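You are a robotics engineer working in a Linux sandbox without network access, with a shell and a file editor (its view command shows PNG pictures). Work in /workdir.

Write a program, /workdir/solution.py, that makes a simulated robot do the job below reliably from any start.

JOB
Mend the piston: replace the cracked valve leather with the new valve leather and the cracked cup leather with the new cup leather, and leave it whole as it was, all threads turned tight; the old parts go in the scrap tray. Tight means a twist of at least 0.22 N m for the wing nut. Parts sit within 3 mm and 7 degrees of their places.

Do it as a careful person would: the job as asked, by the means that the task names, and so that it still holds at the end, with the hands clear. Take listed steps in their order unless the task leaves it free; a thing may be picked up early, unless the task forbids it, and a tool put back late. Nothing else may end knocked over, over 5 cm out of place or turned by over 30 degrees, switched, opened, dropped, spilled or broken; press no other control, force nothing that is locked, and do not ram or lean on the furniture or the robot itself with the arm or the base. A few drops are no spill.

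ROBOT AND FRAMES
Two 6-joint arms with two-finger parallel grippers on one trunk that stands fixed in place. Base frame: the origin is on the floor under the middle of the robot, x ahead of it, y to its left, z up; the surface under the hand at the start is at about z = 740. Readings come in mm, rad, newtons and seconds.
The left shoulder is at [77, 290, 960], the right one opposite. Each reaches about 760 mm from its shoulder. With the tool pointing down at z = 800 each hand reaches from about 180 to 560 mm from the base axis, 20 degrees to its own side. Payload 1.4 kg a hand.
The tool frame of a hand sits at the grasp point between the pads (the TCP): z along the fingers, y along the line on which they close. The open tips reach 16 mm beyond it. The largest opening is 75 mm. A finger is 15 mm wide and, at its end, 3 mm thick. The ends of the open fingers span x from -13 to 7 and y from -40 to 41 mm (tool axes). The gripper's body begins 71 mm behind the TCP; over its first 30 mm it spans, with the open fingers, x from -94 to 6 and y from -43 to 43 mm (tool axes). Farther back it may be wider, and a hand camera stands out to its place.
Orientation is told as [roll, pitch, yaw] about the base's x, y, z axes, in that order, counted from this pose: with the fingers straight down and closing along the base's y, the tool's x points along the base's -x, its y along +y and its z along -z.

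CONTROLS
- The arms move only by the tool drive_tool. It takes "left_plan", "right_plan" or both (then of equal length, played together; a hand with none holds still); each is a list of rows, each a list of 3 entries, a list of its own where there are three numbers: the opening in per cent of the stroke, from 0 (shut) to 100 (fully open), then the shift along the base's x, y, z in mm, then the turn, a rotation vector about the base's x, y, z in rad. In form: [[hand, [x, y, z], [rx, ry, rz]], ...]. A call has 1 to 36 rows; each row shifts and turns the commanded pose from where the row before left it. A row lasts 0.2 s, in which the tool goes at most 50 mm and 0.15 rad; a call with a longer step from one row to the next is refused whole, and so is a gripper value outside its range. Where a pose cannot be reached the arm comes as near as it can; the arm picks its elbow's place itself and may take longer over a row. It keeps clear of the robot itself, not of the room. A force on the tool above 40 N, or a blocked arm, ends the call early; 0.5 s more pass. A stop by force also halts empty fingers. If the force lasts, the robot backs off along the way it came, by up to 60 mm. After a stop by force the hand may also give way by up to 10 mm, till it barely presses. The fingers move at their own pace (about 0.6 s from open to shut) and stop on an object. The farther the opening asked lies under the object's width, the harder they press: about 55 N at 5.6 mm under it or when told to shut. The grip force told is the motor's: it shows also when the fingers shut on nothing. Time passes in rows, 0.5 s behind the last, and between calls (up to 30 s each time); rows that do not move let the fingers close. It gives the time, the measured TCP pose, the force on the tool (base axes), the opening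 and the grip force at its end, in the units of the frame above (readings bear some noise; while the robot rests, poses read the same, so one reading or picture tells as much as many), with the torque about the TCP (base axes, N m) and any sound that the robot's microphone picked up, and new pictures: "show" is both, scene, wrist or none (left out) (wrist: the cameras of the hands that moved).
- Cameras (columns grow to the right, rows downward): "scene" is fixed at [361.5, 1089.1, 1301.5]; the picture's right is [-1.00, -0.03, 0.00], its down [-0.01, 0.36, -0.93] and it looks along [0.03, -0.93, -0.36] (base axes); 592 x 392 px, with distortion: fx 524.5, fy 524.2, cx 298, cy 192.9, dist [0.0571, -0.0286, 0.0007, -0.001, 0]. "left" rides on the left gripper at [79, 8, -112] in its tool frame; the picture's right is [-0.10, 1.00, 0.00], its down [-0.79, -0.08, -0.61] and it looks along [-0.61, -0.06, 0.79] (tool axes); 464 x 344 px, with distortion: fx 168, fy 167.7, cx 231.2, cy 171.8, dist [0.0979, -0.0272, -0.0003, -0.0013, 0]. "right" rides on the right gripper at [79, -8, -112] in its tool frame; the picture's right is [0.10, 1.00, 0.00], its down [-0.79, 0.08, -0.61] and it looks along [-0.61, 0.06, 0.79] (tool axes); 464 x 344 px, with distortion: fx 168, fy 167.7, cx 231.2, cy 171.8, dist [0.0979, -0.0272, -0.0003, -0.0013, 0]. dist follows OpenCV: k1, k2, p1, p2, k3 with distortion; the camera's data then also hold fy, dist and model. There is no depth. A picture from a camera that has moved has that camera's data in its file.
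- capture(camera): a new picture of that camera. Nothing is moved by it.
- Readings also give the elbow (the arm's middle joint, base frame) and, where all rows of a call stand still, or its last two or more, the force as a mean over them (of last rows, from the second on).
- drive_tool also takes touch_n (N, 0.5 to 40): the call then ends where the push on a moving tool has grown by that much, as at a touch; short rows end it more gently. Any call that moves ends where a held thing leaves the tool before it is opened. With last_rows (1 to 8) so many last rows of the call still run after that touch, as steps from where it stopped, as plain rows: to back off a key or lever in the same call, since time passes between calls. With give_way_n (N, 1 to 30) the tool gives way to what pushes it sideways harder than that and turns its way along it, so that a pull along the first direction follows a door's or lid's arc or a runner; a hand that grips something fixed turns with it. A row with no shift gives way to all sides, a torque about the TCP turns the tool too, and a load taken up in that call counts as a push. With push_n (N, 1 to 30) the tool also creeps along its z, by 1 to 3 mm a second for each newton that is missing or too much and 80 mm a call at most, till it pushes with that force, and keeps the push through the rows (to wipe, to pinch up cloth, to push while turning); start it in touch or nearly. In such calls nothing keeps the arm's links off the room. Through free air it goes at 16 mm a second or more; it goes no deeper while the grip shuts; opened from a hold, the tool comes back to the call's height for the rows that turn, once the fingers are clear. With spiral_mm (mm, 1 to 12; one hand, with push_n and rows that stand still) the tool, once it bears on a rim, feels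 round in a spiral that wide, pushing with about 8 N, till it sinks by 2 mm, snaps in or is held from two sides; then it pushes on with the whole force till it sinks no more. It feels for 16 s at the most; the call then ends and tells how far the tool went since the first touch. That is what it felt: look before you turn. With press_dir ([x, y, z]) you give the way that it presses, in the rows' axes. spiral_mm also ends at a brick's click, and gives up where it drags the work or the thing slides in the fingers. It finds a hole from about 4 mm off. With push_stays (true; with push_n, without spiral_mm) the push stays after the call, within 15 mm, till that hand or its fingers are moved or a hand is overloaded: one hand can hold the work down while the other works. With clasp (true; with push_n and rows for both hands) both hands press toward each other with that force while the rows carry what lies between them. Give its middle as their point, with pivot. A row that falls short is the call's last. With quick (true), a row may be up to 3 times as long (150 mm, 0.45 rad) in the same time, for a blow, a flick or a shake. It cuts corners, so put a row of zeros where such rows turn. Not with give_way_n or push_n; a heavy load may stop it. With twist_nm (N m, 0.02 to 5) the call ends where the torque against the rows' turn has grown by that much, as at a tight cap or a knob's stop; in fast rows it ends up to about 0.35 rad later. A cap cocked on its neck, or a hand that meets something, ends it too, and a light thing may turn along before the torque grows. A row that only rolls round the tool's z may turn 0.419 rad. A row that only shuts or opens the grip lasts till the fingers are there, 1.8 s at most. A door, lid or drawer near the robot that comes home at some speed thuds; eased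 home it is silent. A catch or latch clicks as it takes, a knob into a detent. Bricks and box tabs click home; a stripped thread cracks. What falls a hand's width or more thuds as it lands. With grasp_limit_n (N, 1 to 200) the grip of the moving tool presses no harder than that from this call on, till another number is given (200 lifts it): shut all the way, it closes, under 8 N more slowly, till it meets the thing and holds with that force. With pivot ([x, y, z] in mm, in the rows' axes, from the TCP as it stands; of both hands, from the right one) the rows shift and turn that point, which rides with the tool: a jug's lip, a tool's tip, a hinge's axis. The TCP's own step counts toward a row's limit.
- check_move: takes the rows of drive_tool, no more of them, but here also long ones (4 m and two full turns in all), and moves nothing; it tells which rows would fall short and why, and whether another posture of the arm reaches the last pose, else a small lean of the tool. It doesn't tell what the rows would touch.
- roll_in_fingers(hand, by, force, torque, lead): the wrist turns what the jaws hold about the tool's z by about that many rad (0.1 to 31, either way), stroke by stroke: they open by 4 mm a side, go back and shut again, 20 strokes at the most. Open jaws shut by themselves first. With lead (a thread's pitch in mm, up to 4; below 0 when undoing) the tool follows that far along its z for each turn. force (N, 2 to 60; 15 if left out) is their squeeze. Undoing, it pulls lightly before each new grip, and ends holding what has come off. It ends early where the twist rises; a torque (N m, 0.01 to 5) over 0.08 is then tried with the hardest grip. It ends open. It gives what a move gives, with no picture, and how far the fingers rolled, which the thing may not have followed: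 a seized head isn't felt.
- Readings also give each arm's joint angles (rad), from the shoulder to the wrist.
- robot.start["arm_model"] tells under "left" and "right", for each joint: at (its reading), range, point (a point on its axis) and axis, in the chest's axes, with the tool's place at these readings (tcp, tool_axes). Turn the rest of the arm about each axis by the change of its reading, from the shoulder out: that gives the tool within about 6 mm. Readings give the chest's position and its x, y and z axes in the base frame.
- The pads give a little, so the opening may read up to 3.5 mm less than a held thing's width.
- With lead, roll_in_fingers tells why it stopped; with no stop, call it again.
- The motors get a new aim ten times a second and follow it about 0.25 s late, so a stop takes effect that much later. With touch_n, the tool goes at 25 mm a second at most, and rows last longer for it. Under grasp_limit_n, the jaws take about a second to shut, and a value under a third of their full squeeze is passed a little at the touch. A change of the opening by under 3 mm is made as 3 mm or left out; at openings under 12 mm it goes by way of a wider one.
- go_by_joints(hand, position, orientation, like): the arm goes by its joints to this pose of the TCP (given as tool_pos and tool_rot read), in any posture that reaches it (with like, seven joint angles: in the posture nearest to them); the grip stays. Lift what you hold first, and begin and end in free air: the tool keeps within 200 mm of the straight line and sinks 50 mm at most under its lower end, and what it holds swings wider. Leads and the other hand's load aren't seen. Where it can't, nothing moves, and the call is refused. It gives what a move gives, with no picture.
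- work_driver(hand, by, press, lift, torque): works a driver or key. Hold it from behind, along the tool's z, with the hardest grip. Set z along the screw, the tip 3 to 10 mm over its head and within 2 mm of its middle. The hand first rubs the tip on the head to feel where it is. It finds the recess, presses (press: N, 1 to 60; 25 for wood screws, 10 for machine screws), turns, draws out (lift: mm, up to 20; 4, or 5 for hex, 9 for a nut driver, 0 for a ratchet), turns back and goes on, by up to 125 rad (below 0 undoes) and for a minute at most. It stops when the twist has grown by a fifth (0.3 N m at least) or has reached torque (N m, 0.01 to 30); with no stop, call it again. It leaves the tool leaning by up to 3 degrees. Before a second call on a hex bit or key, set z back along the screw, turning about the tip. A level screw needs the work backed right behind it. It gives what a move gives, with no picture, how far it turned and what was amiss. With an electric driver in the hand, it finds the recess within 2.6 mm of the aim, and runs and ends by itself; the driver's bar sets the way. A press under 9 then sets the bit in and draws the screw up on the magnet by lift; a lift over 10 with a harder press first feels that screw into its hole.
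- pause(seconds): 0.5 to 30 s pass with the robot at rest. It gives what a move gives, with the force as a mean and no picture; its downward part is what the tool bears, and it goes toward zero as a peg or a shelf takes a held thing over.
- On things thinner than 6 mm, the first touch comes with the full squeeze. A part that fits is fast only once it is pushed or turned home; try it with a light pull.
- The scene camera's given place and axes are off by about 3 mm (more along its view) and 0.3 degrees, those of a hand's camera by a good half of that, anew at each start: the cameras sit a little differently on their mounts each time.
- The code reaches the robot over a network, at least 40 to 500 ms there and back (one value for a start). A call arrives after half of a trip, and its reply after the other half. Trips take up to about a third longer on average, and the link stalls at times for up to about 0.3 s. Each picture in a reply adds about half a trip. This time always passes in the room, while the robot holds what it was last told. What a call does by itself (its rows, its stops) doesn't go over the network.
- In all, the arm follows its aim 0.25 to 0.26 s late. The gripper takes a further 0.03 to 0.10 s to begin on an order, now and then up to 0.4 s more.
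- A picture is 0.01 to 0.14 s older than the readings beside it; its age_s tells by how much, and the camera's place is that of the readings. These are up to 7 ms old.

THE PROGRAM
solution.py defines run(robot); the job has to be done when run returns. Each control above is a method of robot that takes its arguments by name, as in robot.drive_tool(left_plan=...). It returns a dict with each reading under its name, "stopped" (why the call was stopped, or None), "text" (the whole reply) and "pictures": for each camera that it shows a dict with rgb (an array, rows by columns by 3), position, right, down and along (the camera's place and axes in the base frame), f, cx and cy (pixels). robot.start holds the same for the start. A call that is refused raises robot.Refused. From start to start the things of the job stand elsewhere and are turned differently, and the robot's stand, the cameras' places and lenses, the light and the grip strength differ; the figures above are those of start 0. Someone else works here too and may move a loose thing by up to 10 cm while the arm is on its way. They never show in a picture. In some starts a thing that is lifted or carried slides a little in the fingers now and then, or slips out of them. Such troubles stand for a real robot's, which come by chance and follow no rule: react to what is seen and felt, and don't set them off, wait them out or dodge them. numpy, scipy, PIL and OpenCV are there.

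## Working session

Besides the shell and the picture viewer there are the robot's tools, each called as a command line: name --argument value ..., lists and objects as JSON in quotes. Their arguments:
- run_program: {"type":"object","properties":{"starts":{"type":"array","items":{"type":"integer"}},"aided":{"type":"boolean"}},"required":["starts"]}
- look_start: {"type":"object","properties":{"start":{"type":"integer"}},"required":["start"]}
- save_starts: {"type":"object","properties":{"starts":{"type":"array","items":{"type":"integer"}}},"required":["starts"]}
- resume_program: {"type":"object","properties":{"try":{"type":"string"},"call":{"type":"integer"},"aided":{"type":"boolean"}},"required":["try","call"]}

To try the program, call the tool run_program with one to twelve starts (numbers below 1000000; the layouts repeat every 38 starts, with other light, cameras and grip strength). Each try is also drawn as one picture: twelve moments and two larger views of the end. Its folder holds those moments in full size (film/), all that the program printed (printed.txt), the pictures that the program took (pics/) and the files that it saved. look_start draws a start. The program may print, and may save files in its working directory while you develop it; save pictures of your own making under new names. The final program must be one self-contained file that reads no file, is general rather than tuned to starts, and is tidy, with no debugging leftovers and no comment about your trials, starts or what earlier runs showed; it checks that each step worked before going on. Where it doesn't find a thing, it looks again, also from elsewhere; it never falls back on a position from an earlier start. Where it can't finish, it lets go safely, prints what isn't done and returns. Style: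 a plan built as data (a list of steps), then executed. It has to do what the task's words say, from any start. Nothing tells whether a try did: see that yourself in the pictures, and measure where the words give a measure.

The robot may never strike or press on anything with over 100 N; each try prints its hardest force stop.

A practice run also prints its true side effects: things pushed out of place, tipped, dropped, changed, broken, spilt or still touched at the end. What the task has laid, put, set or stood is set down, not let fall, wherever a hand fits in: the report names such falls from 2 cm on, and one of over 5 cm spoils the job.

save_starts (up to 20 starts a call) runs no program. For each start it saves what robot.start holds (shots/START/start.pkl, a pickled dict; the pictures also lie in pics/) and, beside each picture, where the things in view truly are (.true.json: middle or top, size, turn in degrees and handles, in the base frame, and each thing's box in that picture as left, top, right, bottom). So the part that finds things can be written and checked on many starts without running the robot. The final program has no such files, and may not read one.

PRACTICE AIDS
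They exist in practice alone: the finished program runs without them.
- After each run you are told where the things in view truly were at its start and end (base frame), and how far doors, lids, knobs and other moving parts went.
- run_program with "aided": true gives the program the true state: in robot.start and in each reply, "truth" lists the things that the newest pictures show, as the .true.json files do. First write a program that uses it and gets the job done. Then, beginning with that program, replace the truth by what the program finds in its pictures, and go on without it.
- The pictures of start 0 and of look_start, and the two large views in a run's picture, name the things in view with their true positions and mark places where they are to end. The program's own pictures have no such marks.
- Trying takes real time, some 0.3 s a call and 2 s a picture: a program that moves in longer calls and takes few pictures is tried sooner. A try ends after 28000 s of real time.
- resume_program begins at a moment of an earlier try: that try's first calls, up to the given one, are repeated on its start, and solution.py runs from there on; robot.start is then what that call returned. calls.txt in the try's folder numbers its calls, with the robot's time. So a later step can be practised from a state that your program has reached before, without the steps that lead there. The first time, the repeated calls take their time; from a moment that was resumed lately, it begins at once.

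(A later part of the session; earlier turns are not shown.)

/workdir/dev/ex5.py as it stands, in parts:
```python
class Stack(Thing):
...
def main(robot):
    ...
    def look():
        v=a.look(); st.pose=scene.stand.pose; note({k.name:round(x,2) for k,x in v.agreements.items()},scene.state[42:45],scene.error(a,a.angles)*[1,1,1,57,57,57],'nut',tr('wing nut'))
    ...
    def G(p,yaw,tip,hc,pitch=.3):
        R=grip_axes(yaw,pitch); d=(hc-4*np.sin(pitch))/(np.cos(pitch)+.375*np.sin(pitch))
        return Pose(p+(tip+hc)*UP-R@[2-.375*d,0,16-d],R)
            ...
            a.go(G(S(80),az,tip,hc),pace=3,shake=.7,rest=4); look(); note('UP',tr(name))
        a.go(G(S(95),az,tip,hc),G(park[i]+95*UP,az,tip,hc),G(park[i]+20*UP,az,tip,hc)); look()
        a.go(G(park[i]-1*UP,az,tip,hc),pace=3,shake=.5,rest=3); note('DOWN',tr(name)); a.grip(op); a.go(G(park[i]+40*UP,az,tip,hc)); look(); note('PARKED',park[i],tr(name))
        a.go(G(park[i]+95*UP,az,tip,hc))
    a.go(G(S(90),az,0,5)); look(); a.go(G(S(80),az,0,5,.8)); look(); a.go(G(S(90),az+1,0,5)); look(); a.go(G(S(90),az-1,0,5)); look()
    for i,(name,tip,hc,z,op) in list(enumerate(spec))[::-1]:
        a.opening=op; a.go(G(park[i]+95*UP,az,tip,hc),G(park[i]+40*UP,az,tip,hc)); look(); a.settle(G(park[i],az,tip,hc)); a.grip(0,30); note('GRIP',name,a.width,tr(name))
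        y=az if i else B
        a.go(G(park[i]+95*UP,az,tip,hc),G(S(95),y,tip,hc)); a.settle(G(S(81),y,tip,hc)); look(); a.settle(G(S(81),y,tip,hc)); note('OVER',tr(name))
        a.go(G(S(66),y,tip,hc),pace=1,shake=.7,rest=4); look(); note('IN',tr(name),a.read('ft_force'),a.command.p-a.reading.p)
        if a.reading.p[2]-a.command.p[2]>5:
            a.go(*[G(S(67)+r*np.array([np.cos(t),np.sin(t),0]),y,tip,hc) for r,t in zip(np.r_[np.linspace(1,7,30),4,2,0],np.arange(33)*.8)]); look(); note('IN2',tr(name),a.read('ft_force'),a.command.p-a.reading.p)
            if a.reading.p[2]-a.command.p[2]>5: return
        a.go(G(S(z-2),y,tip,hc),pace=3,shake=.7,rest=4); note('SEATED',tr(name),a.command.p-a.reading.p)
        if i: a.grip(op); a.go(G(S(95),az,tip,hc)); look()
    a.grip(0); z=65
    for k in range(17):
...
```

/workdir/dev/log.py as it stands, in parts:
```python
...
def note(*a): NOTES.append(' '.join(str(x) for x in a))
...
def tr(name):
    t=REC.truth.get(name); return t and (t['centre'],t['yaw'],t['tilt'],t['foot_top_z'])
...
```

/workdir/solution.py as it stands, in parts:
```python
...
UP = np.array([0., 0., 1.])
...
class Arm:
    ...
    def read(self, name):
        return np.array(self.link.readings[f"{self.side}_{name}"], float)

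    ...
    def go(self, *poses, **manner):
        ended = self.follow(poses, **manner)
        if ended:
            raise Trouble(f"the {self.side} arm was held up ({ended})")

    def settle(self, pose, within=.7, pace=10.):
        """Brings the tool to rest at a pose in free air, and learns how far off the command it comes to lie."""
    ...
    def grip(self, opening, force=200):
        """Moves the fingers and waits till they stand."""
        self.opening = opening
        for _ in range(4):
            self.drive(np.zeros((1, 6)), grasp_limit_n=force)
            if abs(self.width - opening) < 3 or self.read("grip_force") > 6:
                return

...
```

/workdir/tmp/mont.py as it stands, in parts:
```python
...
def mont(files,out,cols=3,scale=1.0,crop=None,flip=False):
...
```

View /workdir/tmp/m.png

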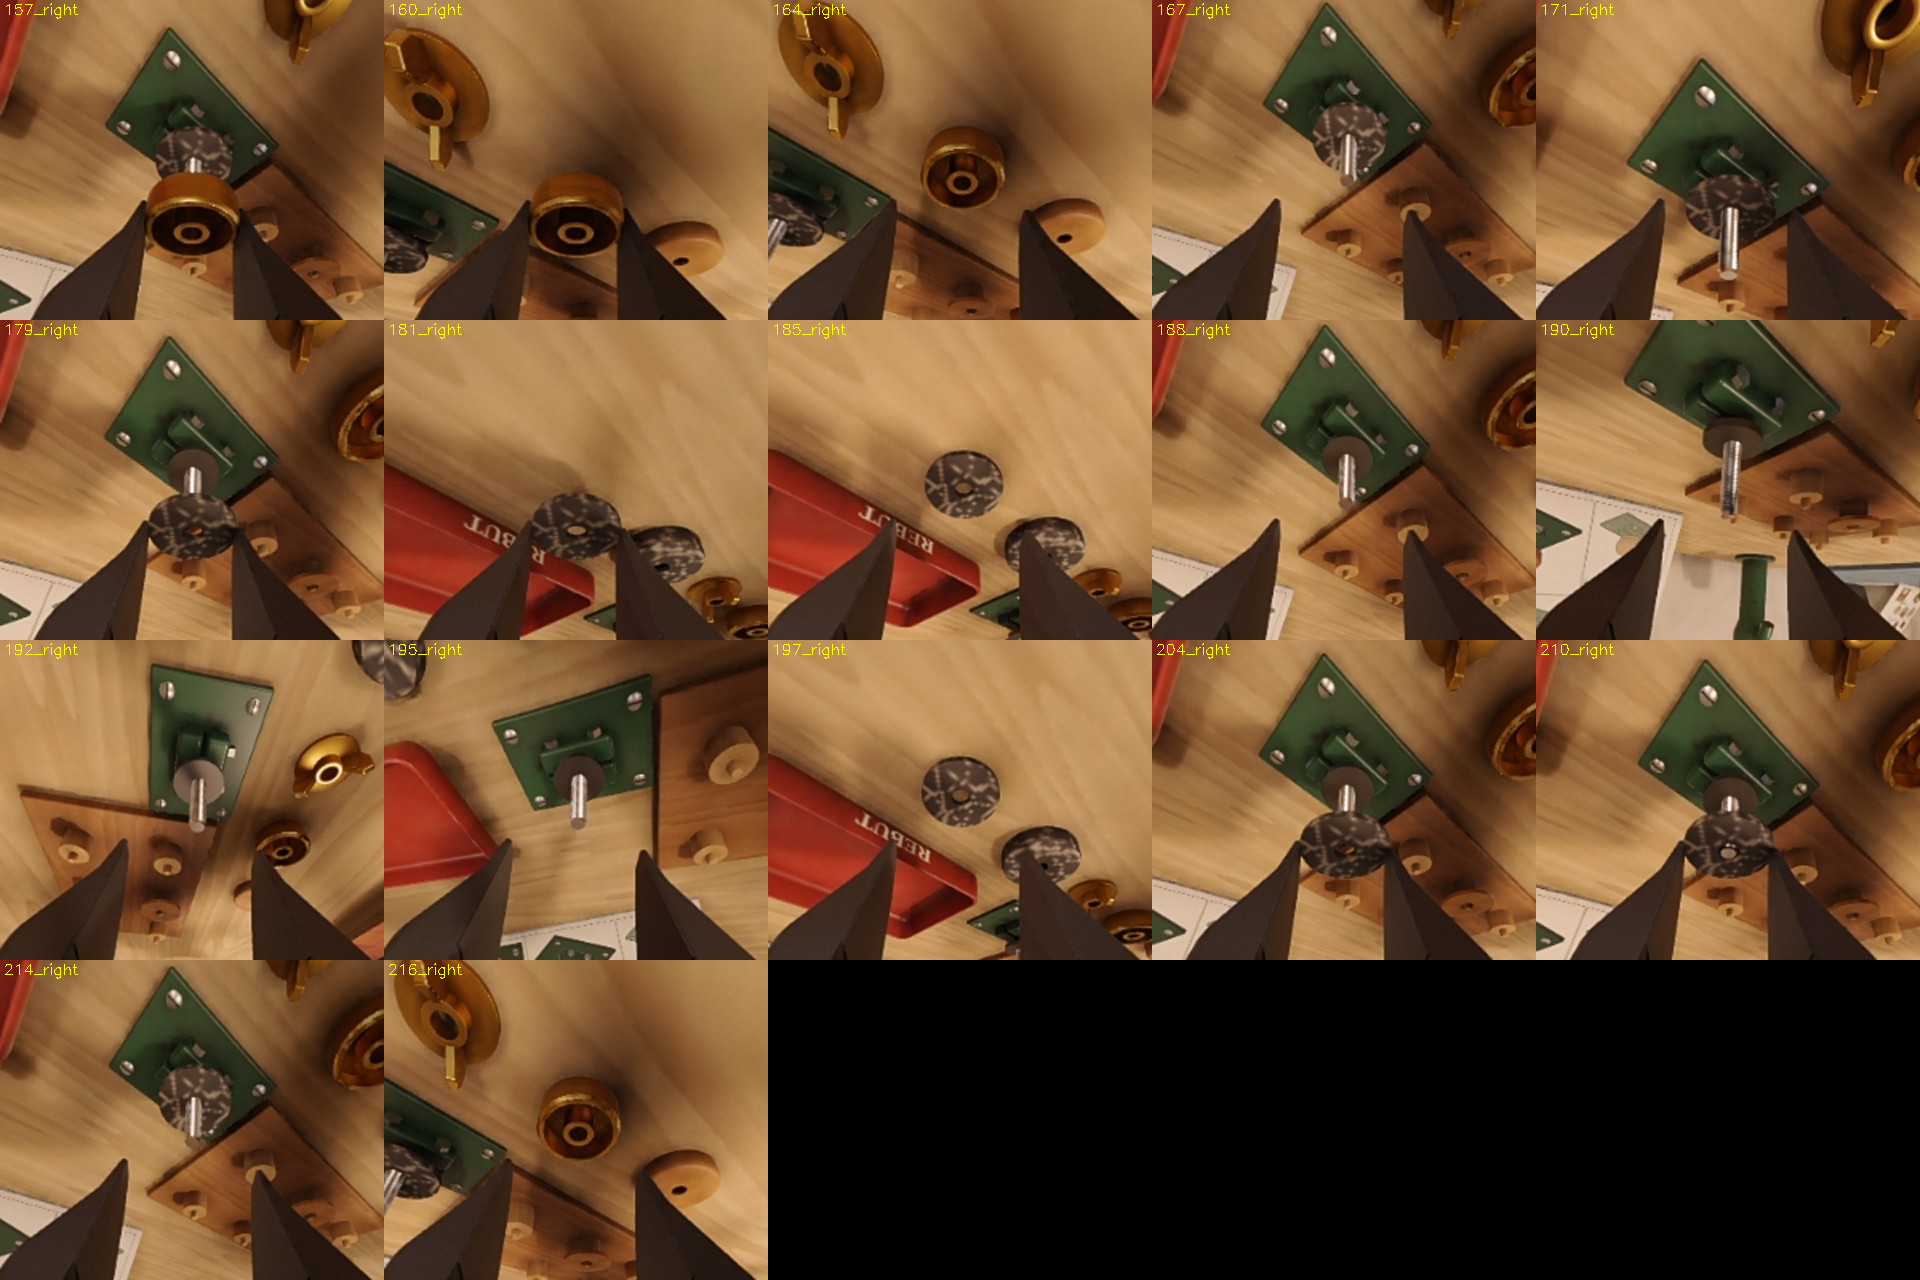

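```bash
cd /workdir && python3 - <<'E'
s=open('dev/ex5.py').read()
old="""        a.go(G(park[i]+95*UP,az,tip,hc),G(S(95),y,tip,hc)); a.settle"""
new="""        while i<3:
            try:
                a.grip(0,200 if i!=1 else 30)
                for h in (10,25,40,60,80,95): a.go(G(park[i]+h*UP,az,tip,hc),pace=8); note('LIFT',tr(name))
                for u in (.3,.6,1): a.go(G(S(95)*u+(1-u)*(park[i]+95*UP),az,tip,hc),pace=10); note("CARRY",tr(name))
                break
            except Trouble as t:
                note('DROP',t); a.grip(op); c=tr(name)[0]; park[i]=np.array([c[0]+5.5,c[1]-1,740]); a.go(G(park[i]+60*UP,az,tip,hc)); look(); a.settle(G(park[i],az,tip,hc)); note(tr(name))
        a.go(*([G(park[i]+95*UP,az,tip,hc)] if i==3 else []),G(S(95),y,tip,hc)); a.settle"""
assert old in s
open('dev/ex5.py','w').write(s.replace(old,new))
E
cat src/[a-e]_*.py dev/log.py dev/ex5.py > solution.py; echo "run=resumed(main,'/workdir/runs/011_start22/log.pkl',183)" >> solution.py
```

```text
(no output)
```

resume_program --try "011_start22" --call 183 --aided true

```text
start 22: the program ran to its end; ended at 677 s after 166 calls; force stops 0; side effects: none; picture: runs/012_start22/film.png
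truly, at the start (base frame, mm): new valve leather middle [451.0, 158.0, 772.0], turned -91.0 degrees; new cup leather middle [334.0, 142.0, 747.0], turned 80.0 degrees; wing nut middle [435.0, -20.0, 808.0], turned -90.0 degrees; cracked cup leather middle [435.0, -20.0, 789.0], turned -90.0 degrees; scrap tray top [455.0, -205.0, 744.0], turned -90.0 degrees; peg board middle [493.0, 157.0, 759.0], turned -91.0 degrees; scrap tray middle [455.0, -205.0, 754.0], turned -90.0 degrees
truly, at the end (base frame, mm): new valve leather middle [451.0, 158.0, 772.0], turned -91.0 degrees; new cup leather middle [334.0, 142.0, 747.0], turned 80.0 degrees; wing nut middle [435.0, -20.0, 808.0], turned -55.0 degrees; cracked valve leather middle [434.0, -20.0, 772.0], turned -98.0 degrees; cracked cup leather middle [435.0, -20.0, 789.0], turned -89.0 degrees; scrap tray top [455.0, -205.0, 744.0], turned -90.0 degrees; scrap tray middle [455.0, -205.0, 754.0], turned -90.0 degrees; peg board middle [493.0, 157.0, 759.0], turned -91.0 degrees; pump piston leaflet middle [781.0, -113.0, 873.0], turned -80.0 degrees
```

```bash
cd /workdir; sed -n '/#183 /,$p' runs/012_start22/notes.txt | cut -c1-200 | sed 's/ nut (.*//' | grep -v -E "capture|^\{| 12r | 1r g6| g62 " 
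```

```text
   #183 t357.2 r 1r g0 d[0. 0. 0.] rz0.00 {'grasp_limit_n': 30} -> [343.2, 48.5, 758.4] F [-1.2, 0.0, 0.8] Tz 0.02 w 48.0 26.3  
GRIP valve seat 48.0 ([343.0, 48.0, 749.0], -89.0, 0, [740.0, 758.0])
   #184 t364.3 r 1r g0 d[0. 0. 0.] rz0.00 {'grasp_limit_n': 200} -> [343.2, 48.4, 758.4] F [0.8, 0.0, 0.2] Tz 0.01 w 47.7 51.7  
   #185 t365.2 r 2r g0 d[-0.3 -0.6  9.7] rz-0.00  -> [341.0, 46.4, 759.8] F [1.7, 2.8, -3.6] Tz 0.07 w 47.7 51.6  
LIFT ([342.0, 44.0, 749.0], -89.0, 1, [740.0, 759.0])
   #186 t366.2 r 2r g0 d[-0.1 -0.1 15. ] rz0.00  -> [338.3, 42.3, 771.8] F [0.8, 0.9, -2.3] Tz -0.02 w 47.7 51.5  
LIFT ([338.0, 41.0, 762.0], -89.0, 2, [751.0, 772.0])
   #187 t367.2 r 2r g0 d[-0.1 -0.1 15. ] rz0.00  -> [338.5, 41.9, 786.9] F [0.1, 0.3, -2.6] Tz 0.0 w 47.7 51.3  
LIFT ([338.0, 41.0, 777.0], -89.0, 2, [767.0, 787.0])
   #188 t368.4 r 3r g0 d[-0.1 -0.1 20. ] rz0.00  -> [339.2, 41.8, 807.5] F [1.5, 0.4, -1.9] Tz 0.05 w 47.7 51.1  
LIFT ([339.0, 41.0, 797.0], -89.0, 2, [787.0, 807.0])
   #189 t369.6 r 3r g0 d[-0.1 -0.1 20. ] rz0.00  -> [338.7, 42.5, 826.4] F [0.2, 0.0, -2.3] Tz -0.02 w 47.7 51.1  
LIFT ([339.0, 42.0, 816.0], -89.0, 2, [806.0, 826.0])
   #190 t370.7 r 2r g0 d[-0.1 -0.1 15. ] rz0.00  -> [341.3, 44.4, 847.2] F [1.9, 1.8, 0.2] Tz 0.03 w 0.3 0.0 stopped in row 2 (right hand): the held thing left the tool; the commanded pose is now the 
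DROP the right arm was held up (stopped in row 2 (right hand): the held thing left the tool; the commanded pose is now the measured one)
   #192 t372.9 r 2r g68 d[ -9.8 -11.2 -29.7] rz-0.00  -> [331.2, 33.9, 816.4] F [3.3, 4.7, -0.7] Tz 0.07 w 67.9 0.1  
   #194 t377.1 r 17r g68 d[  0.3   1.7 -59.1] rz0.00  -> [331.6, 34.4, 758.3] F [-0.8, -0.5, 0.8] Tz 0.0 w 67.9 0.0  
([334.0, 35.0, 749.0], -84.0, 0, [740.0, 758.0])
   #195 t378.6 r 1r g0 d[0. 0. 0.] rz0.00 {'grasp_limit_n': 200} -> [331.7, 34.5, 758.4] F [0.9, 0.2, -0.4] Tz -0.01 w 47.7 53.9  
   #196 t379.5 r 2r g0 d[ 0.  -0.5  9.6] rz-0.00  -> [327.8, 29.9, 759.9] F [0.1, 0.3, -2.6] Tz 0.01 w 47.7 52.9  
LIFT ([330.0, 30.0, 750.0], -85.0, 1, [740.0, 760.0])
   #197 t380.5 r 2r g0 d[-0.1 -0.1 15. ] rz-0.00  -> [327.3, 29.0, 774.9] F [0.9, 0.2, -3.0] Tz -0.02 w 47.7 52.9  
LIFT ([329.0, 29.0, 765.0], -85.0, 1, [755.0, 774.0])
   #198 t381.5 r 2r g0 d[-0.1 -0.2 14.9] rz-0.00  -> [328.7, 30.1, 790.3] F [-0.1, -0.8, -4.8] Tz 0.0 w 47.7 52.8  
LIFT ([330.0, 31.0, 780.0], -85.0, 1, [770.0, 790.0])
   #199 t382.7 r 3r g0 d[-0.1 -0.2 20. ] rz-0.00  -> [328.9, 29.4, 811.1] F [1.5, 2.1, -2.1] Tz 0.0 w 47.7 53.2  
LIFT ([330.0, 31.0, 801.0], -85.0, 1, [791.0, 810.0])
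   #200 t383.9 r 3r g0 d[-0.1 -0.2 19.9] rz-0.00  -> [328.0, 29.3, 829.9] F [-0.6, -0.1, -2.0] Tz 0.01 w 47.7 53.2  
LIFT ([330.0, 30.0, 819.0], -85.0, 1, [810.0, 829.0])
   #201 t384.9 r 2r g0 d[-0.1 -0.1 15. ] rz-0.00  -> [328.8, 30.2, 845.3] F [2.9, 3.6, -2.8] Tz 0.01 w 47.7 53.0  
LIFT ([331.0, 32.0, 835.0], -85.0, 1, [825.0, 844.0])
   #202 t386.3 r 4r g0 d[ 30.2 -16.6   0. ] rz0.00  -> [358.7, 14.7, 849.4] F [-2.4, -2.6, -1.2] Tz -0.02 w 47.7 53.2  
CARRY ([360.0, 17.0, 840.0], -85.0, 1, [831.0, 849.0])
   #203 t387.6 r 4r g0 d[ 30.2 -16.7   0. ] rz-0.00  -> [389.2, -1.6, 849.5] F [-2.3, -1.4, -1.4] Tz -0.07 w 47.7 53.1  
CARRY ([390.0, 1.0, 840.0], -85.0, 1, [831.0, 850.0])
   #204 t389.2 r 5r g0 d[ 40.3 -22.3   0.1] rz-0.00  -> [429.4, -23.9, 849.6] F [-0.8, 0.1, -0.9] Tz -0.04 w 47.7 53.0  
CARRY ([430.0, -21.0, 841.0], -85.0, 1, [831.0, 850.0])
   #205 t390.0 r 1r g0 d[-0.  -0.1 -0. ] rz-0.00  -> [429.4, -23.7, 849.8] F [-1.9, -0.7, -2.1] Tz -0.05 w 47.7 52.7  
   #206 t393.2 r 13r g0 d[  0.1   0.  -14. ] rz-0.00  -> [429.7, -24.7, 835.3] F [-0.5, 0.4, -1.3] Tz -0.02 w 47.7 52.6  
OVER ([434.0, -21.0, 830.0], -85.0, 0, [821.0, 839.0])
   #215 t418.7 r 19r g0 d[  0.2   0.1 -14.8] rz0.00  -> [431.9, -20.8, 826.0] F [5.0, 2.5, -2.0] Tz 0.03 w 47.7 52.6  
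IN ([434.0, -20.0, 817.0], -85.0, 0, [807.0, 826.0]) [ 5.   2.5 -2. ] [ 0.37 -1.34 -1.69]
   #217 t422.6 r 16r g0 d[ -0.3   0.7 -33.9] rz-0.00  -> [433.1, -21.9, 792.6] F [-0.4, -0.4, -0.8] Tz -0.02 w 47.7 53.3  
SEATED ([434.0, -20.0, 784.0], -85.0, 0, [774.0, 793.0]) [-1.1   0.45 -2.16]
   #219 t424.8 r 3r g68 d[-0.2 -0.4 62.8] rz-0.00  -> [434.3, -22.0, 852.5] F [-4.2, -2.5, -0.9] Tz -0.02 w 67.9 0.1  
   #221 t427.0 r 7r g75 d[-88.1 -90.5 -56. ] rz-0.00  -> [345.9, -108.4, 803.8] F [0.7, 0.5, 1.8] Tz 0.02 w 74.7 0.1  
   #223 t430.9 r 16r g75 d[ -0.2   0.6 -40.8] rz0.00  -> [345.9, -110.0, 760.6] F [0.1, 0.8, 0.0] Tz 0.01 w 74.7 0.1  
   #226 t438.7 r 1r g0 d[0. 0. 0.] rz0.00 {'grasp_limit_n': 30} -> [343.6, -111.5, 757.2] F [-0.9, -0.6, 0.0] Tz -0.03 w 50.2 27.6  
GRIP cracked cup leather 50.2 ([346.0, -111.0, 747.0], -89.0, 0, [740.0, 755.0])
   #227 t439.5 r 1r g0 d[0. 0. 0.] rz0.00 {'grasp_limit_n': 30} -> [343.5, -111.3, 757.2] F [-0.5, 0.3, 0.6] Tz -0.02 w 49.9 29.6  
   #228 t440.5 r 2r g0 d[-0.2  0.1  9.9] rz0.00  -> [340.9, -111.9, 763.7] F [-0.3, 0.4, -1.9] Tz 0.03 w 49.9 29.4  
LIFT ([344.0, -112.0, 754.0], -89.0, 1, [746.0, 761.0])
   #229 t442.0 r 2r g0 d[-0.1 -0.  15.1] rz0.00  -> [341.0, -113.5, 778.8] F [-0.6, -0.4, -0.7] Tz -0.04 w 49.9 27.7  
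LIFT ([343.0, -113.0, 768.0], -89.0, 1, [761.0, 776.0])
   #230 t443.0 r 2r g0 d[-0.1 -0.  15.1] rz0.00  -> [342.0, -112.4, 793.8] F [-1.2, -0.3, -1.8] Tz -0.01 w 49.9 28.2  
LIFT ([344.0, -112.0, 783.0], -89.0, 0, [776.0, 791.0])
   #231 t444.1 r 3r g0 d[-0.1 -0.  20.1] rz0.00  -> [341.7, -111.9, 813.6] F [-1.0, -1.7, -3.4] Tz 0.03 w 49.9 27.7  
LIFT ([344.0, -112.0, 803.0], -89.0, 1, [795.0, 810.0])
   #232 t445.3 r 3r g0 d[-0.1 -0.  20.1] rz0.00  -> [342.1, -112.5, 833.7] F [-0.1, 0.7, -1.1] Tz 0.01 w 49.9 28.2  
LIFT ([344.0, -112.0, 823.0], -89.0, 0, [815.0, 830.0])
   #233 t446.3 r 2r g0 d[-0.1 -0.  15. ] rz0.00  -> [342.1, -113.3, 848.8] F [0.0, 0.5, -2.1] Tz 0.0 w 49.9 27.5  
LIFT ([344.0, -112.0, 838.0], -89.0, 1, [830.0, 846.0])
   #234 t447.7 r 4r g0 d[26.8 26.7  0.2] rz0.00  -> [370.3, -85.3, 852.7] F [-0.9, -2.0, -0.8] Tz -0.01 w 49.9 28.0  
CARRY ([373.0, -85.0, 842.0], -89.0, 0, [835.0, 849.0])
   #235 t449.1 r 4r g0 d[26.8 26.7  0.2] rz0.00  -> [396.1, -57.9, 853.5] F [-2.1, -2.7, -0.6] Tz 0.01 w 49.9 27.8  
CARRY ([399.0, -57.0, 842.0], -89.0, 0, [835.0, 850.0])
   #236 t450.9 r 6r g0 d[35.7 35.6  0.3] rz0.00  -> [432.5, -24.2, 853.7] F [-5.0, -4.1, -0.5] Tz 0.02 w 49.9 28.1  
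CARRY ([435.0, -23.0, 842.0], -89.0, 0, [835.0, 850.0])
   #237 t451.6 r 1r g0 d[-0.  0.  0.] rz0.00  -> [432.8, -23.9, 854.3] F [-2.1, -1.3, 0.1] Tz 0.07 w 49.9 28.0  
   #238 t454.8 r 13r g0 d[  0.1   0.  -14. ] rz0.00  -> [432.5, -23.0, 837.4] F [1.4, 0.9, 0.3] Tz -0.02 w 49.9 27.8  
OVER ([434.0, -20.0, 827.0], -89.0, 0, [819.0, 834.0])
   #243 t468.4 r 19r g0 d[  0.   -0.1 -14.8] rz-0.00  -> [432.1, -22.5, 825.7] F [-0.1, -1.1, 0.0] Tz -0.02 w 49.9 27.8  
IN ([434.0, -21.0, 814.0], -89.0, 0, [807.0, 821.0]) [-0.1 -1.1  0. ] [ 0.37 -0.03 -1.84]
   #245 t471.7 r 13r g0 d[ -0.2   0.5 -26.5] rz0.00  -> [432.7, -21.4, 800.2] F [-2.5, -1.9, -0.1] Tz 0.0 w 55.5 32.2  
SEATED ([435.0, -20.0, 789.0], -89.0, 0, [781.0, 796.0]) [-0.44 -0.61 -2.86]
   #246 t472.5 r 1r g75 d[0. 0. 0.] rz0.00 {'grasp_limit_n': 200} -> [433.1, -21.6, 799.9] F [0.1, 0.9, 0.3] Tz 0.02 w 75.0 0.1  
   #247 t473.6 r 2r g75 d[-0.2 -0.3 55.5] rz-0.00  -> [429.7, -22.9, 851.2] F [-5.0, -4.1, -0.3] Tz -0.05 w 75.0 0.0  
   #249 t475.6 r 6r g30 d[-90.1  -9.8 -49.7] rz0.00  -> [342.0, -31.6, 805.5] F [0.0, -0.6, 0.8] Tz 0.02 w 29.4 0.0  
   #251 t479.3 r 15r g30 d[  0.3   0.6 -39.7] rz-0.00  -> [341.9, -31.8, 763.5] F [0.4, -0.9, 0.2] Tz -0.01 w 29.4 0.0  
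   #252 t480.7 r 1r g0 d[0. 0. 0.] rz0.00 {'grasp_limit_n': 30} -> [341.5, -31.7, 763.7] F [1.1, 0.8, 1.4] Tz -0.01 w 16.7 26.1  
GRIP wing nut 16.7 ([345.0, -31.0, 752.0], -144.0, 0, [740.0, 764.0])
   #253 t481.5 r 1r g0 d[0. 0. 0.] rz0.00 {'grasp_limit_n': 200} -> [341.5, -31.7, 763.6] F [0.0, 1.1, 0.9] Tz 0.0 w 16.4 52.7  
   #254 t482.5 r 2r g0 d[ 0.3 -0.2  9.9] rz-0.00  -> [340.2, -35.0, 769.6] F [2.3, 2.4, -4.0] Tz 0.01 w 16.4 52.8  
LIFT ([342.0, -34.0, 758.0], -144.0, 1, [745.0, 770.0])
   #255 t483.5 r 2r g0 d[-0.  -0.1 15. ] rz-0.00  -> [338.9, -34.1, 784.9] F [-0.1, 0.2, -1.8] Tz 0.0 w 16.4 52.9  
LIFT ([342.0, -34.0, 773.0], -144.0, 1, [761.0, 786.0])
   #256 t484.5 r 2r g0 d[-0.  -0.1 15. ] rz-0.00  -> [339.0, -34.8, 799.6] F [0.2, -0.2, -2.1] Tz 0.0 w 16.4 52.7  
LIFT ([342.0, -34.0, 788.0], -144.0, 1, [775.0, 800.0])
   #257 t485.7 r 3r g0 d[-0.1 -0.1 20. ] rz-0.00  -> [340.0, -35.4, 818.4] F [-0.6, 0.2, -3.8] Tz -0.01 w 16.4 52.6  
LIFT ([342.0, -34.0, 806.0], -144.0, 1, [793.0, 819.0])
   #258 t486.9 r 3r g0 d[-0.  -0.1 20. ] rz-0.00  -> [341.0, -33.8, 838.6] F [4.2, 3.6, -1.8] Tz 0.03 w 16.4 53.5  
LIFT ([344.0, -32.0, 826.0], -144.0, 1, [814.0, 839.0])
   #259 t487.9 r 2r g0 d[-0.  -0.1 15. ] rz-0.00  -> [340.4, -34.3, 854.1] F [-0.5, -1.4, -1.8] Tz 0.03 w 16.4 52.9  
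LIFT ([343.0, -33.0, 842.0], -144.0, 1, [830.0, 854.0])
   #260 t489.0 r 3r g0 d[26.9  3.1  0.1] rz-0.00  -> [368.8, -30.2, 859.1] F [-3.5, -2.8, -1.6] Tz -0.04 w 16.4 53.1  
CARRY ([371.0, -27.0, 847.0], -144.0, 1, [835.0, 860.0])
   #261 t490.2 r 3r g0 d[26.9  3.   0.1] rz-0.00  -> [394.8, -26.9, 858.1] F [-3.1, -1.4, -0.8] Tz -0.04 w 16.4 53.6  
CARRY ([397.0, -24.0, 847.0], -144.0, 1, [834.0, 859.0])
   #262 t491.6 r 4r g0 d[35.9  4.   0.2] rz-0.00  -> [431.0, -23.5, 859.0] F [-2.7, -2.5, -0.9] Tz 0.0 w 16.4 52.7  
CARRY ([433.0, -20.0, 847.0], -144.0, 1, [835.0, 860.0])
   #264 t497.8 r 13r g0 d[  0.1   0.  -14. ] rz-0.00  -> [434.4, -23.0, 844.5] F [1.5, 1.3, -0.1] Tz 0.0 w 16.4 53.2  
OVER ([436.0, -20.0, 834.0], -54.0, 1, [822.0, 847.0])
   #272 t520.6 r 20r g0 d[ -0.9  -0.1 -15.8] rz-0.00  -> [434.0, -23.5, 829.7] F [-2.3, -1.4, -2.7] Tz -0.05 w 16.4 53.2  
IN ([435.0, -20.0, 817.0], -54.0, 0, [805.0, 829.0]) [-2.3 -1.4 -2.7] [ 0.28 -0.06  1.05]
   #274 t522.8 r 6r g0 d[-0.5 -0.4 -3.1] rz0.00  -> [434.3, -23.3, 829.7] F [0.2, 0.4, 1.0] Tz 0.03 w 16.4 53.0  
SEATED ([435.0, -20.0, 817.0], -54.0, 0, [805.0, 829.0]) [-0.47 -0.63 -2.07]
   #275 t523.5 r 1r g0 d[0. 0. 0.] rz0.00 {'grasp_limit_n': 200} -> [434.3, -23.3, 829.6] F [0.7, 0.8, 0.1] Tz 0.0 w 16.4 53.0  
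   #276 t529.3 r 25r g0 d[-2.1  3.1 -2.4] rz-3.14 {'twist_nm': 0.3} -> [433.2, -21.6, 827.9] F [-8.0, -5.6, 0.1] Tz -0.03 w 16.4 53.5  
ON 0 64.25 None ([435.0, -20.0, 816.0], 127.0, 0, [804.0, 828.0]) [ 0.12 -0.27 -0.03] -53.4
   #281 t538.2 r 1r g0 d[0. 0. 0.] rz0.00 {'grasp_limit_n': 200} -> [435.9, -25.2, 830.5] F [-0.7, -0.4, 0.7] Tz 0.02 w 16.4 53.2  
   #282 t543.8 r 25r g0 d[-2.5  3.9 -5.4] rz-3.14 {'twist_nm': 0.3} -> [431.0, -18.4, 828.6] F [-7.7, -5.6, 0.3] Tz 0.08 w 16.4 53.6  
ON 1 63.5 None ([435.0, -20.0, 815.0], -53.0, 0, [803.0, 827.0]) [ 0.2  -0.17  0.08] -52.9
   #286 t553.0 r 1r g0 d[0. 0. 0.] rz0.00 {'grasp_limit_n': 200} -> [434.5, -22.5, 830.3] F [7.8, 3.8, 0.6] Tz 0.1 w 16.4 53.5  
   #287 t555.9 r 11r g0 d[-1.7  3.5 -1.4] rz-3.14 {'twist_nm': 0.3, 'quick': True} -> [431.8, -19.9, 828.2] F [-6.7, -5.6, 0.2] Tz 0.05 w 16.4 53.1  
ON 2 62.75 None ([435.0, -20.0, 815.0], 128.0, 0, [803.0, 827.0]) [ 0.14 -0.2   0.05] -53.1
   #291 t564.7 r 1r g0 d[0. 0. 0.] rz0.00 {'grasp_limit_n': 200} -> [435.1, -23.8, 827.9] F [1.1, 0.6, 1.4] Tz -0.02 w 16.4 52.5  
   #292 t567.5 r 11r g0 d[-2.4  3.4 -1.6] rz-3.14 {'twist_nm': 0.3, 'quick': True} -> [432.1, -20.7, 826.2] F [-5.1, -5.3, 0.6] Tz 0.09 w 16.4 53.1  
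ON 3 62.0 None ([435.0, -20.0, 814.0], -52.0, 0, [802.0, 826.0]) [-0.03  0.05  0.09] -53.2
   #296 t575.9 r 1r g0 d[0. 0. 0.] rz0.00 {'grasp_limit_n': 200} -> [435.2, -23.3, 827.8] F [4.3, 1.7, 0.3] Tz 0.0 w 16.4 53.3  
   #297 t578.8 r 11r g0 d[-1.5  4.2 -0.4] rz-3.14 {'twist_nm': 0.3, 'quick': True} -> [431.5, -18.4, 826.9] F [3.3, 4.0, 0.2] Tz 0.07 w 16.4 53.1  
ON 4 61.25 None ([435.0, -20.0, 813.0], 128.0, 0, [801.0, 825.0]) [0.15 0.1  0.07] -53.2
   #302 t587.2 r 1r g0 d[0. 0. 0.] rz0.00 {'grasp_limit_n': 200} -> [434.9, -23.3, 828.0] F [2.3, 1.6, 1.4] Tz -0.02 w 16.4 52.8  
   #303 t590.0 r 11r g0 d[-2.5  2.8 -3.3] rz-3.14 {'twist_nm': 0.3, 'quick': True} -> [431.1, -19.3, 826.2] F [-6.7, -5.7, 0.6] Tz 0.07 w 16.4 53.3  
ON 5 60.5 None ([435.0, -20.0, 812.0], -52.0, 0, [800.0, 824.0]) [ 0.17 -0.2   0.07] -53.1
   #307 t598.6 r 1r g0 d[0. 0. 0.] rz0.00 {'grasp_limit_n': 200} -> [434.5, -23.2, 825.3] F [-0.4, -0.8, 0.1] Tz 0.01 w 16.4 52.8  
   #308 t601.4 r 11r g0 d[-1.9  3.5 -1.5] rz-3.14 {'twist_nm': 0.3, 'quick': True} -> [432.1, -19.1, 824.5] F [5.0, 3.1, 0.8] Tz 0.1 w 16.4 53.4  
ON 6 59.75 None ([435.0, -20.0, 812.0], 129.0, 0, [800.0, 824.0]) [-0.01  0.19  0.1 ] -52.9
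   #312 t609.8 r 1r g0 d[0. 0. 0.] rz0.00 {'grasp_limit_n': 200} -> [434.3, -23.4, 824.8] F [-1.9, -1.3, -0.5] Tz 0.0 w 16.4 52.4  
   #313 t612.6 r 11r g0 d[-1.8  3.5 -1.4] rz-3.14 {'twist_nm': 0.3, 'quick': True} -> [431.1, -19.3, 823.3] F [-4.6, -4.0, -0.2] Tz 0.07 w 16.4 53.0  
ON 7 59.0 None ([435.0, -20.0, 811.0], -51.0, 0, [799.0, 823.0]) [ 0.09 -0.11  0.07] -53.1
   #317 t620.7 r 1r g0 d[0. 0. 0.] rz0.00 {'grasp_limit_n': 200} -> [434.9, -23.3, 824.3] F [0.2, 0.9, 1.0] Tz 0.01 w 16.4 53.1  
   #318 t623.5 r 11r g0 d[-2.3  3.2 -1.7] rz-3.14 {'twist_nm': 0.3, 'quick': True} -> [431.1, -19.1, 822.7] F [-6.4, -4.5, -0.4] Tz 0.09 w 16.4 53.1  
ON 8 58.25 None ([435.0, -20.0, 810.0], 129.0, 0, [798.0, 822.0]) [ 0.09 -0.17  0.09] -52.9
   #323 t632.7 r 1r g0 d[0. 0. 0.] rz0.00 {'grasp_limit_n': 200} -> [435.4, -24.1, 824.8] F [2.5, 1.6, 0.2] Tz 0.03 w 16.4 53.2  
   #324 t635.6 r 11r g0 d[-1.7  3.8 -1.3] rz-3.14 {'twist_nm': 0.3, 'quick': True} -> [432.6, -20.1, 823.9] F [2.0, 2.8, 0.8] Tz -0.04 w 16.4 52.8  
ON 9 57.5 None ([435.0, -20.0, 809.0], -51.0, 0, [797.0, 821.0]) [ 0.11 -0.11 -0.04] -53.3
   #328 t643.8 r 1r g0 d[0. 0. 0.] rz0.00 {'grasp_limit_n': 200} -> [434.5, -22.9, 823.2] F [0.6, -0.4, 0.1] Tz 0.04 w 16.4 52.7  
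   #329 t649.4 r 25r g0 d[-2.1  3.3 -1.9] rz-3.14 {'twist_nm': 0.3} -> [432.6, -21.3, 821.5] F [-8.0, -5.6, 0.8] Tz 0.08 w 16.4 52.7  
ON 10 56.75 None ([435.0, -20.0, 809.0], 128.0, 0, [797.0, 821.0]) [ 0.13 -0.27  0.08] -53.2
   #333 t658.5 r 1r g0 d[0. 0. 0.] rz0.00 {'grasp_limit_n': 200} -> [435.0, -23.7, 821.8] F [-0.7, -0.9, 0.7] Tz 0.0 w 16.4 53.1  
   #334 t664.5 r 25r g0 d[-2.2  3.5 -1.4] rz-3.14 {'twist_nm': 0.3} -> [432.6, -19.9, 820.9] F [0.4, 0.0, 0.1] Tz 0.05 w 16.4 53.0 stopped in row 25 (right hand): the torque grew by the amount asked; 
ON 11 56.0 stopped in row 25 (right hand): the torque grew by the amount asked; the commanded pose is now the measured one ([435.0, -20.0, 808.0], -49.0, 0, [796.0, 820.0]) [0.07 0.04 0.05] -51.4
   #335 t665.3 r 1r g0 d[ 0.1  0.2 -1. ] rz0.00  -> [431.5, -18.6, 821.1] F [6.6, 3.7, 0.2] Tz 0.12 w 16.4 52.8  
MORE -51.4 ([435.0, -20.0, 808.0], -49.0, 0, [796.0, 820.0]) [-0.13  0.36  0.12] [6.6 3.7 0.2] 16.4
   #336 t666.1 r 1r g0 d[0.1 0.  0. ] rz-0.04  -> [431.7, -19.3, 820.6] F [1.1, -0.4, 1.1] Tz 0.09 w 16.4 52.7  
MORE -53.0 ([435.0, -20.0, 808.0], -51.0, 0, [796.0, 820.0]) [-0.08  0.24  0.09] [ 1.1 -0.4  1.1] 16.4
   #337 t666.9 r 1r g0 d[0.1 0.  0. ] rz-0.04  -> [432.1, -20.8, 820.4] F [-5.9, -5.1, 1.1] Tz 0.45 w 16.4 53.4  
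MORE -54.4 ([435.0, -20.0, 808.0], -51.0, 0, [796.0, 820.0]) [ 0.1  -0.13  0.45] [-5.9 -5.1  1.1] 16.4
   #338 t667.6 r 1r g0 d[0.1 0.  0. ] rz-0.04  -> [431.6, -20.3, 820.6] F [-5.6, -4.8, -0.3] Tz 0.48 w 16.4 53.7  
MORE -56.3 ([435.0, -20.0, 808.0], -52.0, 0, [796.0, 820.0]) [ 0.09 -0.1   0.48] [-5.6 -4.8 -0.3] 16.4
   #339 t668.4 r 1r g0 d[0.1 0.  0. ] rz-0.04  -> [431.9, -20.0, 820.5] F [0.1, 0.1, 0.8] Tz 0.33 w 16.4 52.6  
MORE -58.2 ([435.0, -20.0, 808.0], -53.0, 0, [796.0, 820.0]) [-0.09  0.16  0.33] [0.1 0.1 0.8] 16.4
   #340 t669.3 r 1r g0 d[0.1 0.  0. ] rz-0.04  -> [431.5, -19.6, 820.3] F [-5.6, -3.7, -0.7] Tz 0.48 w 16.4 53.2  
MORE -60.3 ([435.0, -20.0, 808.0], -54.0, 0, [796.0, 820.0]) [ 0.11 -0.03  0.48] [-5.6 -3.7 -0.7] 16.4
   #341 t670.1 r 1r g0 d[0.1 0.  0. ] rz-0.04  -> [432.3, -20.5, 820.5] F [-1.6, -1.8, -0.4] Tz 0.38 w 16.7 53.5  
MORE -62.4 ([435.0, -20.0, 808.0], -55.0, 0, [796.0, 820.0]) [ 0.01 -0.04  0.38] [-1.6 -1.8 -0.4] 16.7
   #342 t670.9 r 1r g0 d[0.1 0.  0. ] rz-0.04  -> [432.6, -20.9, 820.8] F [-1.1, -1.3, 0.6] Tz 0.49 w 16.7 53.0  
MORE -64.8 ([435.0, -20.0, 808.0], -55.0, 0, [796.0, 820.0]) [ 0.05 -0.04  0.49] [-1.1 -1.3  0.6] 16.7
   #343 t671.7 r 1r g0 d[0.1 0.  0. ] rz-0.04  -> [432.2, -20.7, 820.5] F [-3.2, -3.0, -0.2] Tz 0.35 w 16.7 53.1  
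MORE -67.5 ([435.0, -20.0, 808.0], -55.0, 0, [796.0, 820.0]) [-0.02 -0.01  0.35] [-3.2 -3.  -0.2] 16.7
   #344 t672.5 r 1r g0 d[0.1 0.  0. ] rz-0.04  -> [432.3, -20.4, 820.9] F [0.3, -0.1, -0.3] Tz 0.33 w 17.1 52.5  
MORE -70.0 ([435.0, -20.0, 808.0], -55.0, 0, [796.0, 820.0]) [ 0.02 -0.08  0.33] [ 0.3 -0.1 -0.3] 17.1
   #345 t673.3 r 1r g0 d[0.1 0.  0. ] rz-0.04  -> [433.2, -20.5, 821.0] F [3.1, 3.0, 0.3] Tz 0.36 w 17.1 53.4  
MORE -72.6 ([435.0, -20.0, 808.0], -55.0, 0, [796.0, 820.0]) [0.01 0.03 0.36] [3.1 3.  0.3] 17.1
   #346 t674.0 r 1r g0 d[ 0.1 -0.   0. ] rz-0.04  -> [432.1, -21.1, 820.4] F [-5.4, -3.1, -0.9] Tz 0.16 w 17.1 53.0  
MORE -75.3 ([435.0, -20.0, 808.0], -55.0, 0, [796.0, 820.0]) [-0.05 -0.07  0.16] [-5.4 -3.1 -0.9] 17.1
```

```bash
cd /workdir && ls shots/3 shots/3/pics; cat shots/3/pics/*left.true.json | head -c 900; echo; python3 - <<'E'
import json,glob,cv2,numpy as np
np.set_printoptions(precision=2,suppress=True)
def tones(rgb):
    r,g,b=np.moveaxis(np.log(rgb+8.),-1,0); return np.stack([(r+g)/2,r-g,g-b],-1)
crops=[]
for s in range(38):
  for side in('left',):
    f=glob.glob(f'shots/{s}/pics/*{side}.png')[0]; im=cv2.imread(f); T=tones(cv2.GaussianBlur(im[...,::-1].astype(float),(0,0),.7))
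    tr=json.load(open(f[:-4]+'.true.json'))
    tr=tr if isinstance(tr,list) else tr.get('things',tr)
    m=(T[...,0]>4.4)&(T[...,1]>.05)&(T[...,2]>.15); m[200:]=0
    tab=np.median(T[m],0); out=f'{s} table {tab}'
    for t in tr:
        if t['name'].startswith('new'):
            b=[v for k,v in t.items() if 'box' in k][0]; x0,y0,x1,y1=map(int,b); w,h=x1-x0,y1-y0
            p=T[y0+h//3:y1-h//3,x0+w//3:x1-w//3].reshape(-1,3)
            if len(p): out+=f" {t['name'][4:7]} {np.median(p,0)-tab}"
    print(out)
E
```

```text
shots/3:
pics
start.pkl

shots/3/pics:
000_left.json
000_left.png
000_left.true.json
000_right.json
000_right.png
000_right.true.json
000_scene.json
000_scene.png
000_scene.true.json
{"time_s": 0.0, "things": [{"name": "new valve leather", "centre": [383.0, 196.0, 772.0], "size": [48.0, 48.0, 4.0], "yaw": -69.0, "tilt": 0, "foot_top_z": [770.0, 774.0], "box": [254, 122, 278, 145]}, {"name": "valve seat", "centre": [435.0, -20.0, 783.0], "size": [49.0, 49.0, 18.0], "yaw": -90.0, "tilt": 0, "foot_top_z": [774.0, 792.0]}, {"name": "new cup leather", "centre": [514.0, 72.0, 747.0], "size": [57.0, 57.0, 14.0], "yaw": -45.0, "tilt": 0, "foot_top_z": [740.0, 754.0], "box": [205, 169, 227, 189]}, {"name": "wing nut", "centre": [435.0, -20.0, 808.0], "size": [48.0, 40.0, 24.0], "yaw": -90.0, "tilt": 0, "foot_top_z": [796.0, 820.0], "box": [152, 161, 174, 176]}, {"name": "cracked valve leather", "centre": [435.0, -20.0, 772.0], "size": [48.0, 48.0, 4.0], "yaw": -90.0, "tilt": 0, "foot_top_z": [770.0, 774.0]}, {"name": "cracked cup leather", "centre": [435.0, -20.0, 789.0], "si
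0 table [5.17 0.24 0.44] val [-0.01  0.1   0.27] cup [-0.01  0.11  0.29]
1 table [5.01 0.21 0.35] val [-0.11  0.15  0.42] cup [-0.29  0.23  0.4 ]
2 table [5.06 0.23 0.39] val [-0.21  0.17  0.34] cup [-0.05  0.12  0.29]
3 table [5.19 0.24 0.43] val [-0.08  0.11  0.3 ] cup [-0.25  0.2   0.43]
4 table [5.09 0.26 0.42] val [-0.18  0.17  0.36] cup [-0.22  0.2   0.39]
5 table [5.13 0.23 0.43] val [-0.2   0.18  0.39] cup [-0.09  0.12  0.33]
6 table [5.02 0.17 0.33] val [-0.18  0.16  0.35] cup [-0.22  0.17  0.34]
7 table [5.06 0.27 0.43] val [-0.1   0.14  0.35] cup [-0.45  0.22  0.21]
8 table [5.14 0.21 0.42] val [-0.12  0.14  0.36] cup [-0.03  0.11  0.32]
9 table [5.15 0.27 0.43] val [-0.17  0.16  0.36] cup [-0.43  0.07  0.04]
10 table [5.11 0.29 0.45] val [-0.16  0.17  0.36] cup [-0.15  0.17  0.36]
11 table [5.12 0.18 0.37] val [-0.18  0.16  0.38] cup [-0.19  0.17  0.4 ]
12 table [5.12 0.21 0.39] val [0.01 0.08 0.24] cup [-0.15  0.14  0.36]
13 table [5.22 0.19 0.35] val [-0.06  0.1   0.29] cup [-0.01  0.1   0.28]
14 table [4.98 0.33 0.52] val [-0.04  0.14  0.27] cup [0.03 0.07 0.11]
15 table [5.23 0.15 0.34] val [-0.18  0.15  0.37] cup [-0.09  0.12  0.33]
16 table [5.2  0.24 0.42] val [-0.09  0.12  0.32] cup [-0.22  0.18  0.4 ]
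17 table [5.05 0.24 0.44] val [-0.09  0.13  0.31] cup [-0.11  0.15  0.36]
18 table [5.23 0.24 0.42] val [-0.18  0.16  0.37] cup [-0.06  0.12  0.31]
19 table [5.13 0.22 0.38] val [-0.17  0.15  0.38] cup [-0.25  0.18  0.4 ]
20 table [5.25 0.28 0.51] val [-0.21  0.18  0.33] cup [-0.4   0.24  0.3 ]
21 table [5.28 0.21 0.34] val [-0.14  0.13  0.31] cup [-0.17  0.15  0.39]
22 table [5.21 0.21 0.41] val [-0.16  0.15  0.37] cup [-0.09  0.12  0.33]
23 table [5.08 0.29 0.49] val [-0.06  0.13  0.33] cup [-0.04  0.12  0.28]
24 table [5.06 0.28 0.46] val [-0.18  0.17  0.36] cup [-0.07  0.12  0.36]
25 table [5.04 0.23 0.41] val [-0.82 -0.   -0.22] cup [-0.09  0.14  0.38]
26 table [5.14 0.24 0.5 ] val [-0.03  0.12  0.27] cup [-0.16  0.19  0.32]
27 table [5.38 0.19 0.37] val [-0.1   0.13  0.34] cup [-0.16  0.16  0.39]
28 table [5.2  0.23 0.43] val [-0.05  0.11  0.28] cup [-0.7   0.32  0.24]
29 table [5.2  0.21 0.37] val [-0.21  0.18  0.38] cup [-0.58  0.33  0.43]
30 table [5.2  0.2  0.42] val [-0.21  0.19  0.32] cup [-0.28  0.24  0.35]
31 table [5.02 0.22 0.37] val [-0.06  0.14  0.38] cup [-0.34  0.24  0.38]
32 table [5.22 0.22 0.41] val [-0.15  0.15  0.39] cup [-0.39  0.25  0.33]
33 table [5.16 0.28 0.44] val [-0.05  0.12  0.27] cup [-0.36  0.21  0.21]
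34 table [5.13 0.19 0.36] val [-0.28  0.2   0.37] cup [-0.33  0.22  0.36]
35 table [5.04 0.24 0.39] val [-0.1   0.13  0.31] cup [-0.23  0.18  0.36]
36 table [5.23 0.3  0.46] val [-0.09  0.13  0.32] cup [-0.65  0.36  0.31]Traceback (most recent call last):
  File "<stdin>", line 15, in <module>
IndexError: list index out of range
```

```bash
cd /workdir && cat > tmp/chroma.py <<'E'
import glob,cv2,numpy as np,sys
sys.path.insert(0,'tmp'); from mont import mont
def tones(rgb):
    r,g,b=np.moveaxis(np.log(rgb+8.),-1,0); return np.stack([(r+g)/2,r-g,g-b],-1)
ims=[]
for f in sys.argv[1:]:
    im=cv2.imread(f); rgb=cv2.GaussianBlur(im[...,::-1].astype(float),(0,0),.8); T=tones(rgb)
    m=(T[...,0]>4.6)&(T[...,1]>.1)&(T[...,2]>.25); m[200:]=0
    tab=np.median(T[m],0); D=T-tab
    g=lambda x:cv2.applyColorMap(np.clip(x*255,0,255).astype(np.uint8),cv2.COLORMAP_TURBO)
    ims+=[im[:270],g(D[:270,:,1]/.8+.35),g(D[:270,:,2]/1.4+.35),g((D[:270,:,2]+.2*D[:270,:,0]-.5*D[:270,:,1])/1.+.4)]
mont(ims,'tmp/m.png',4,1)
E
python3 tmp/chroma.py runs/011_start22/pics/192_right.png runs/011_start22/pics/164_right.png runs/010_start3/pics/004_left.png runs/010_start78/pics/004_left.png shots/28/pics/000_left.png
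```

```text
(no output)
```

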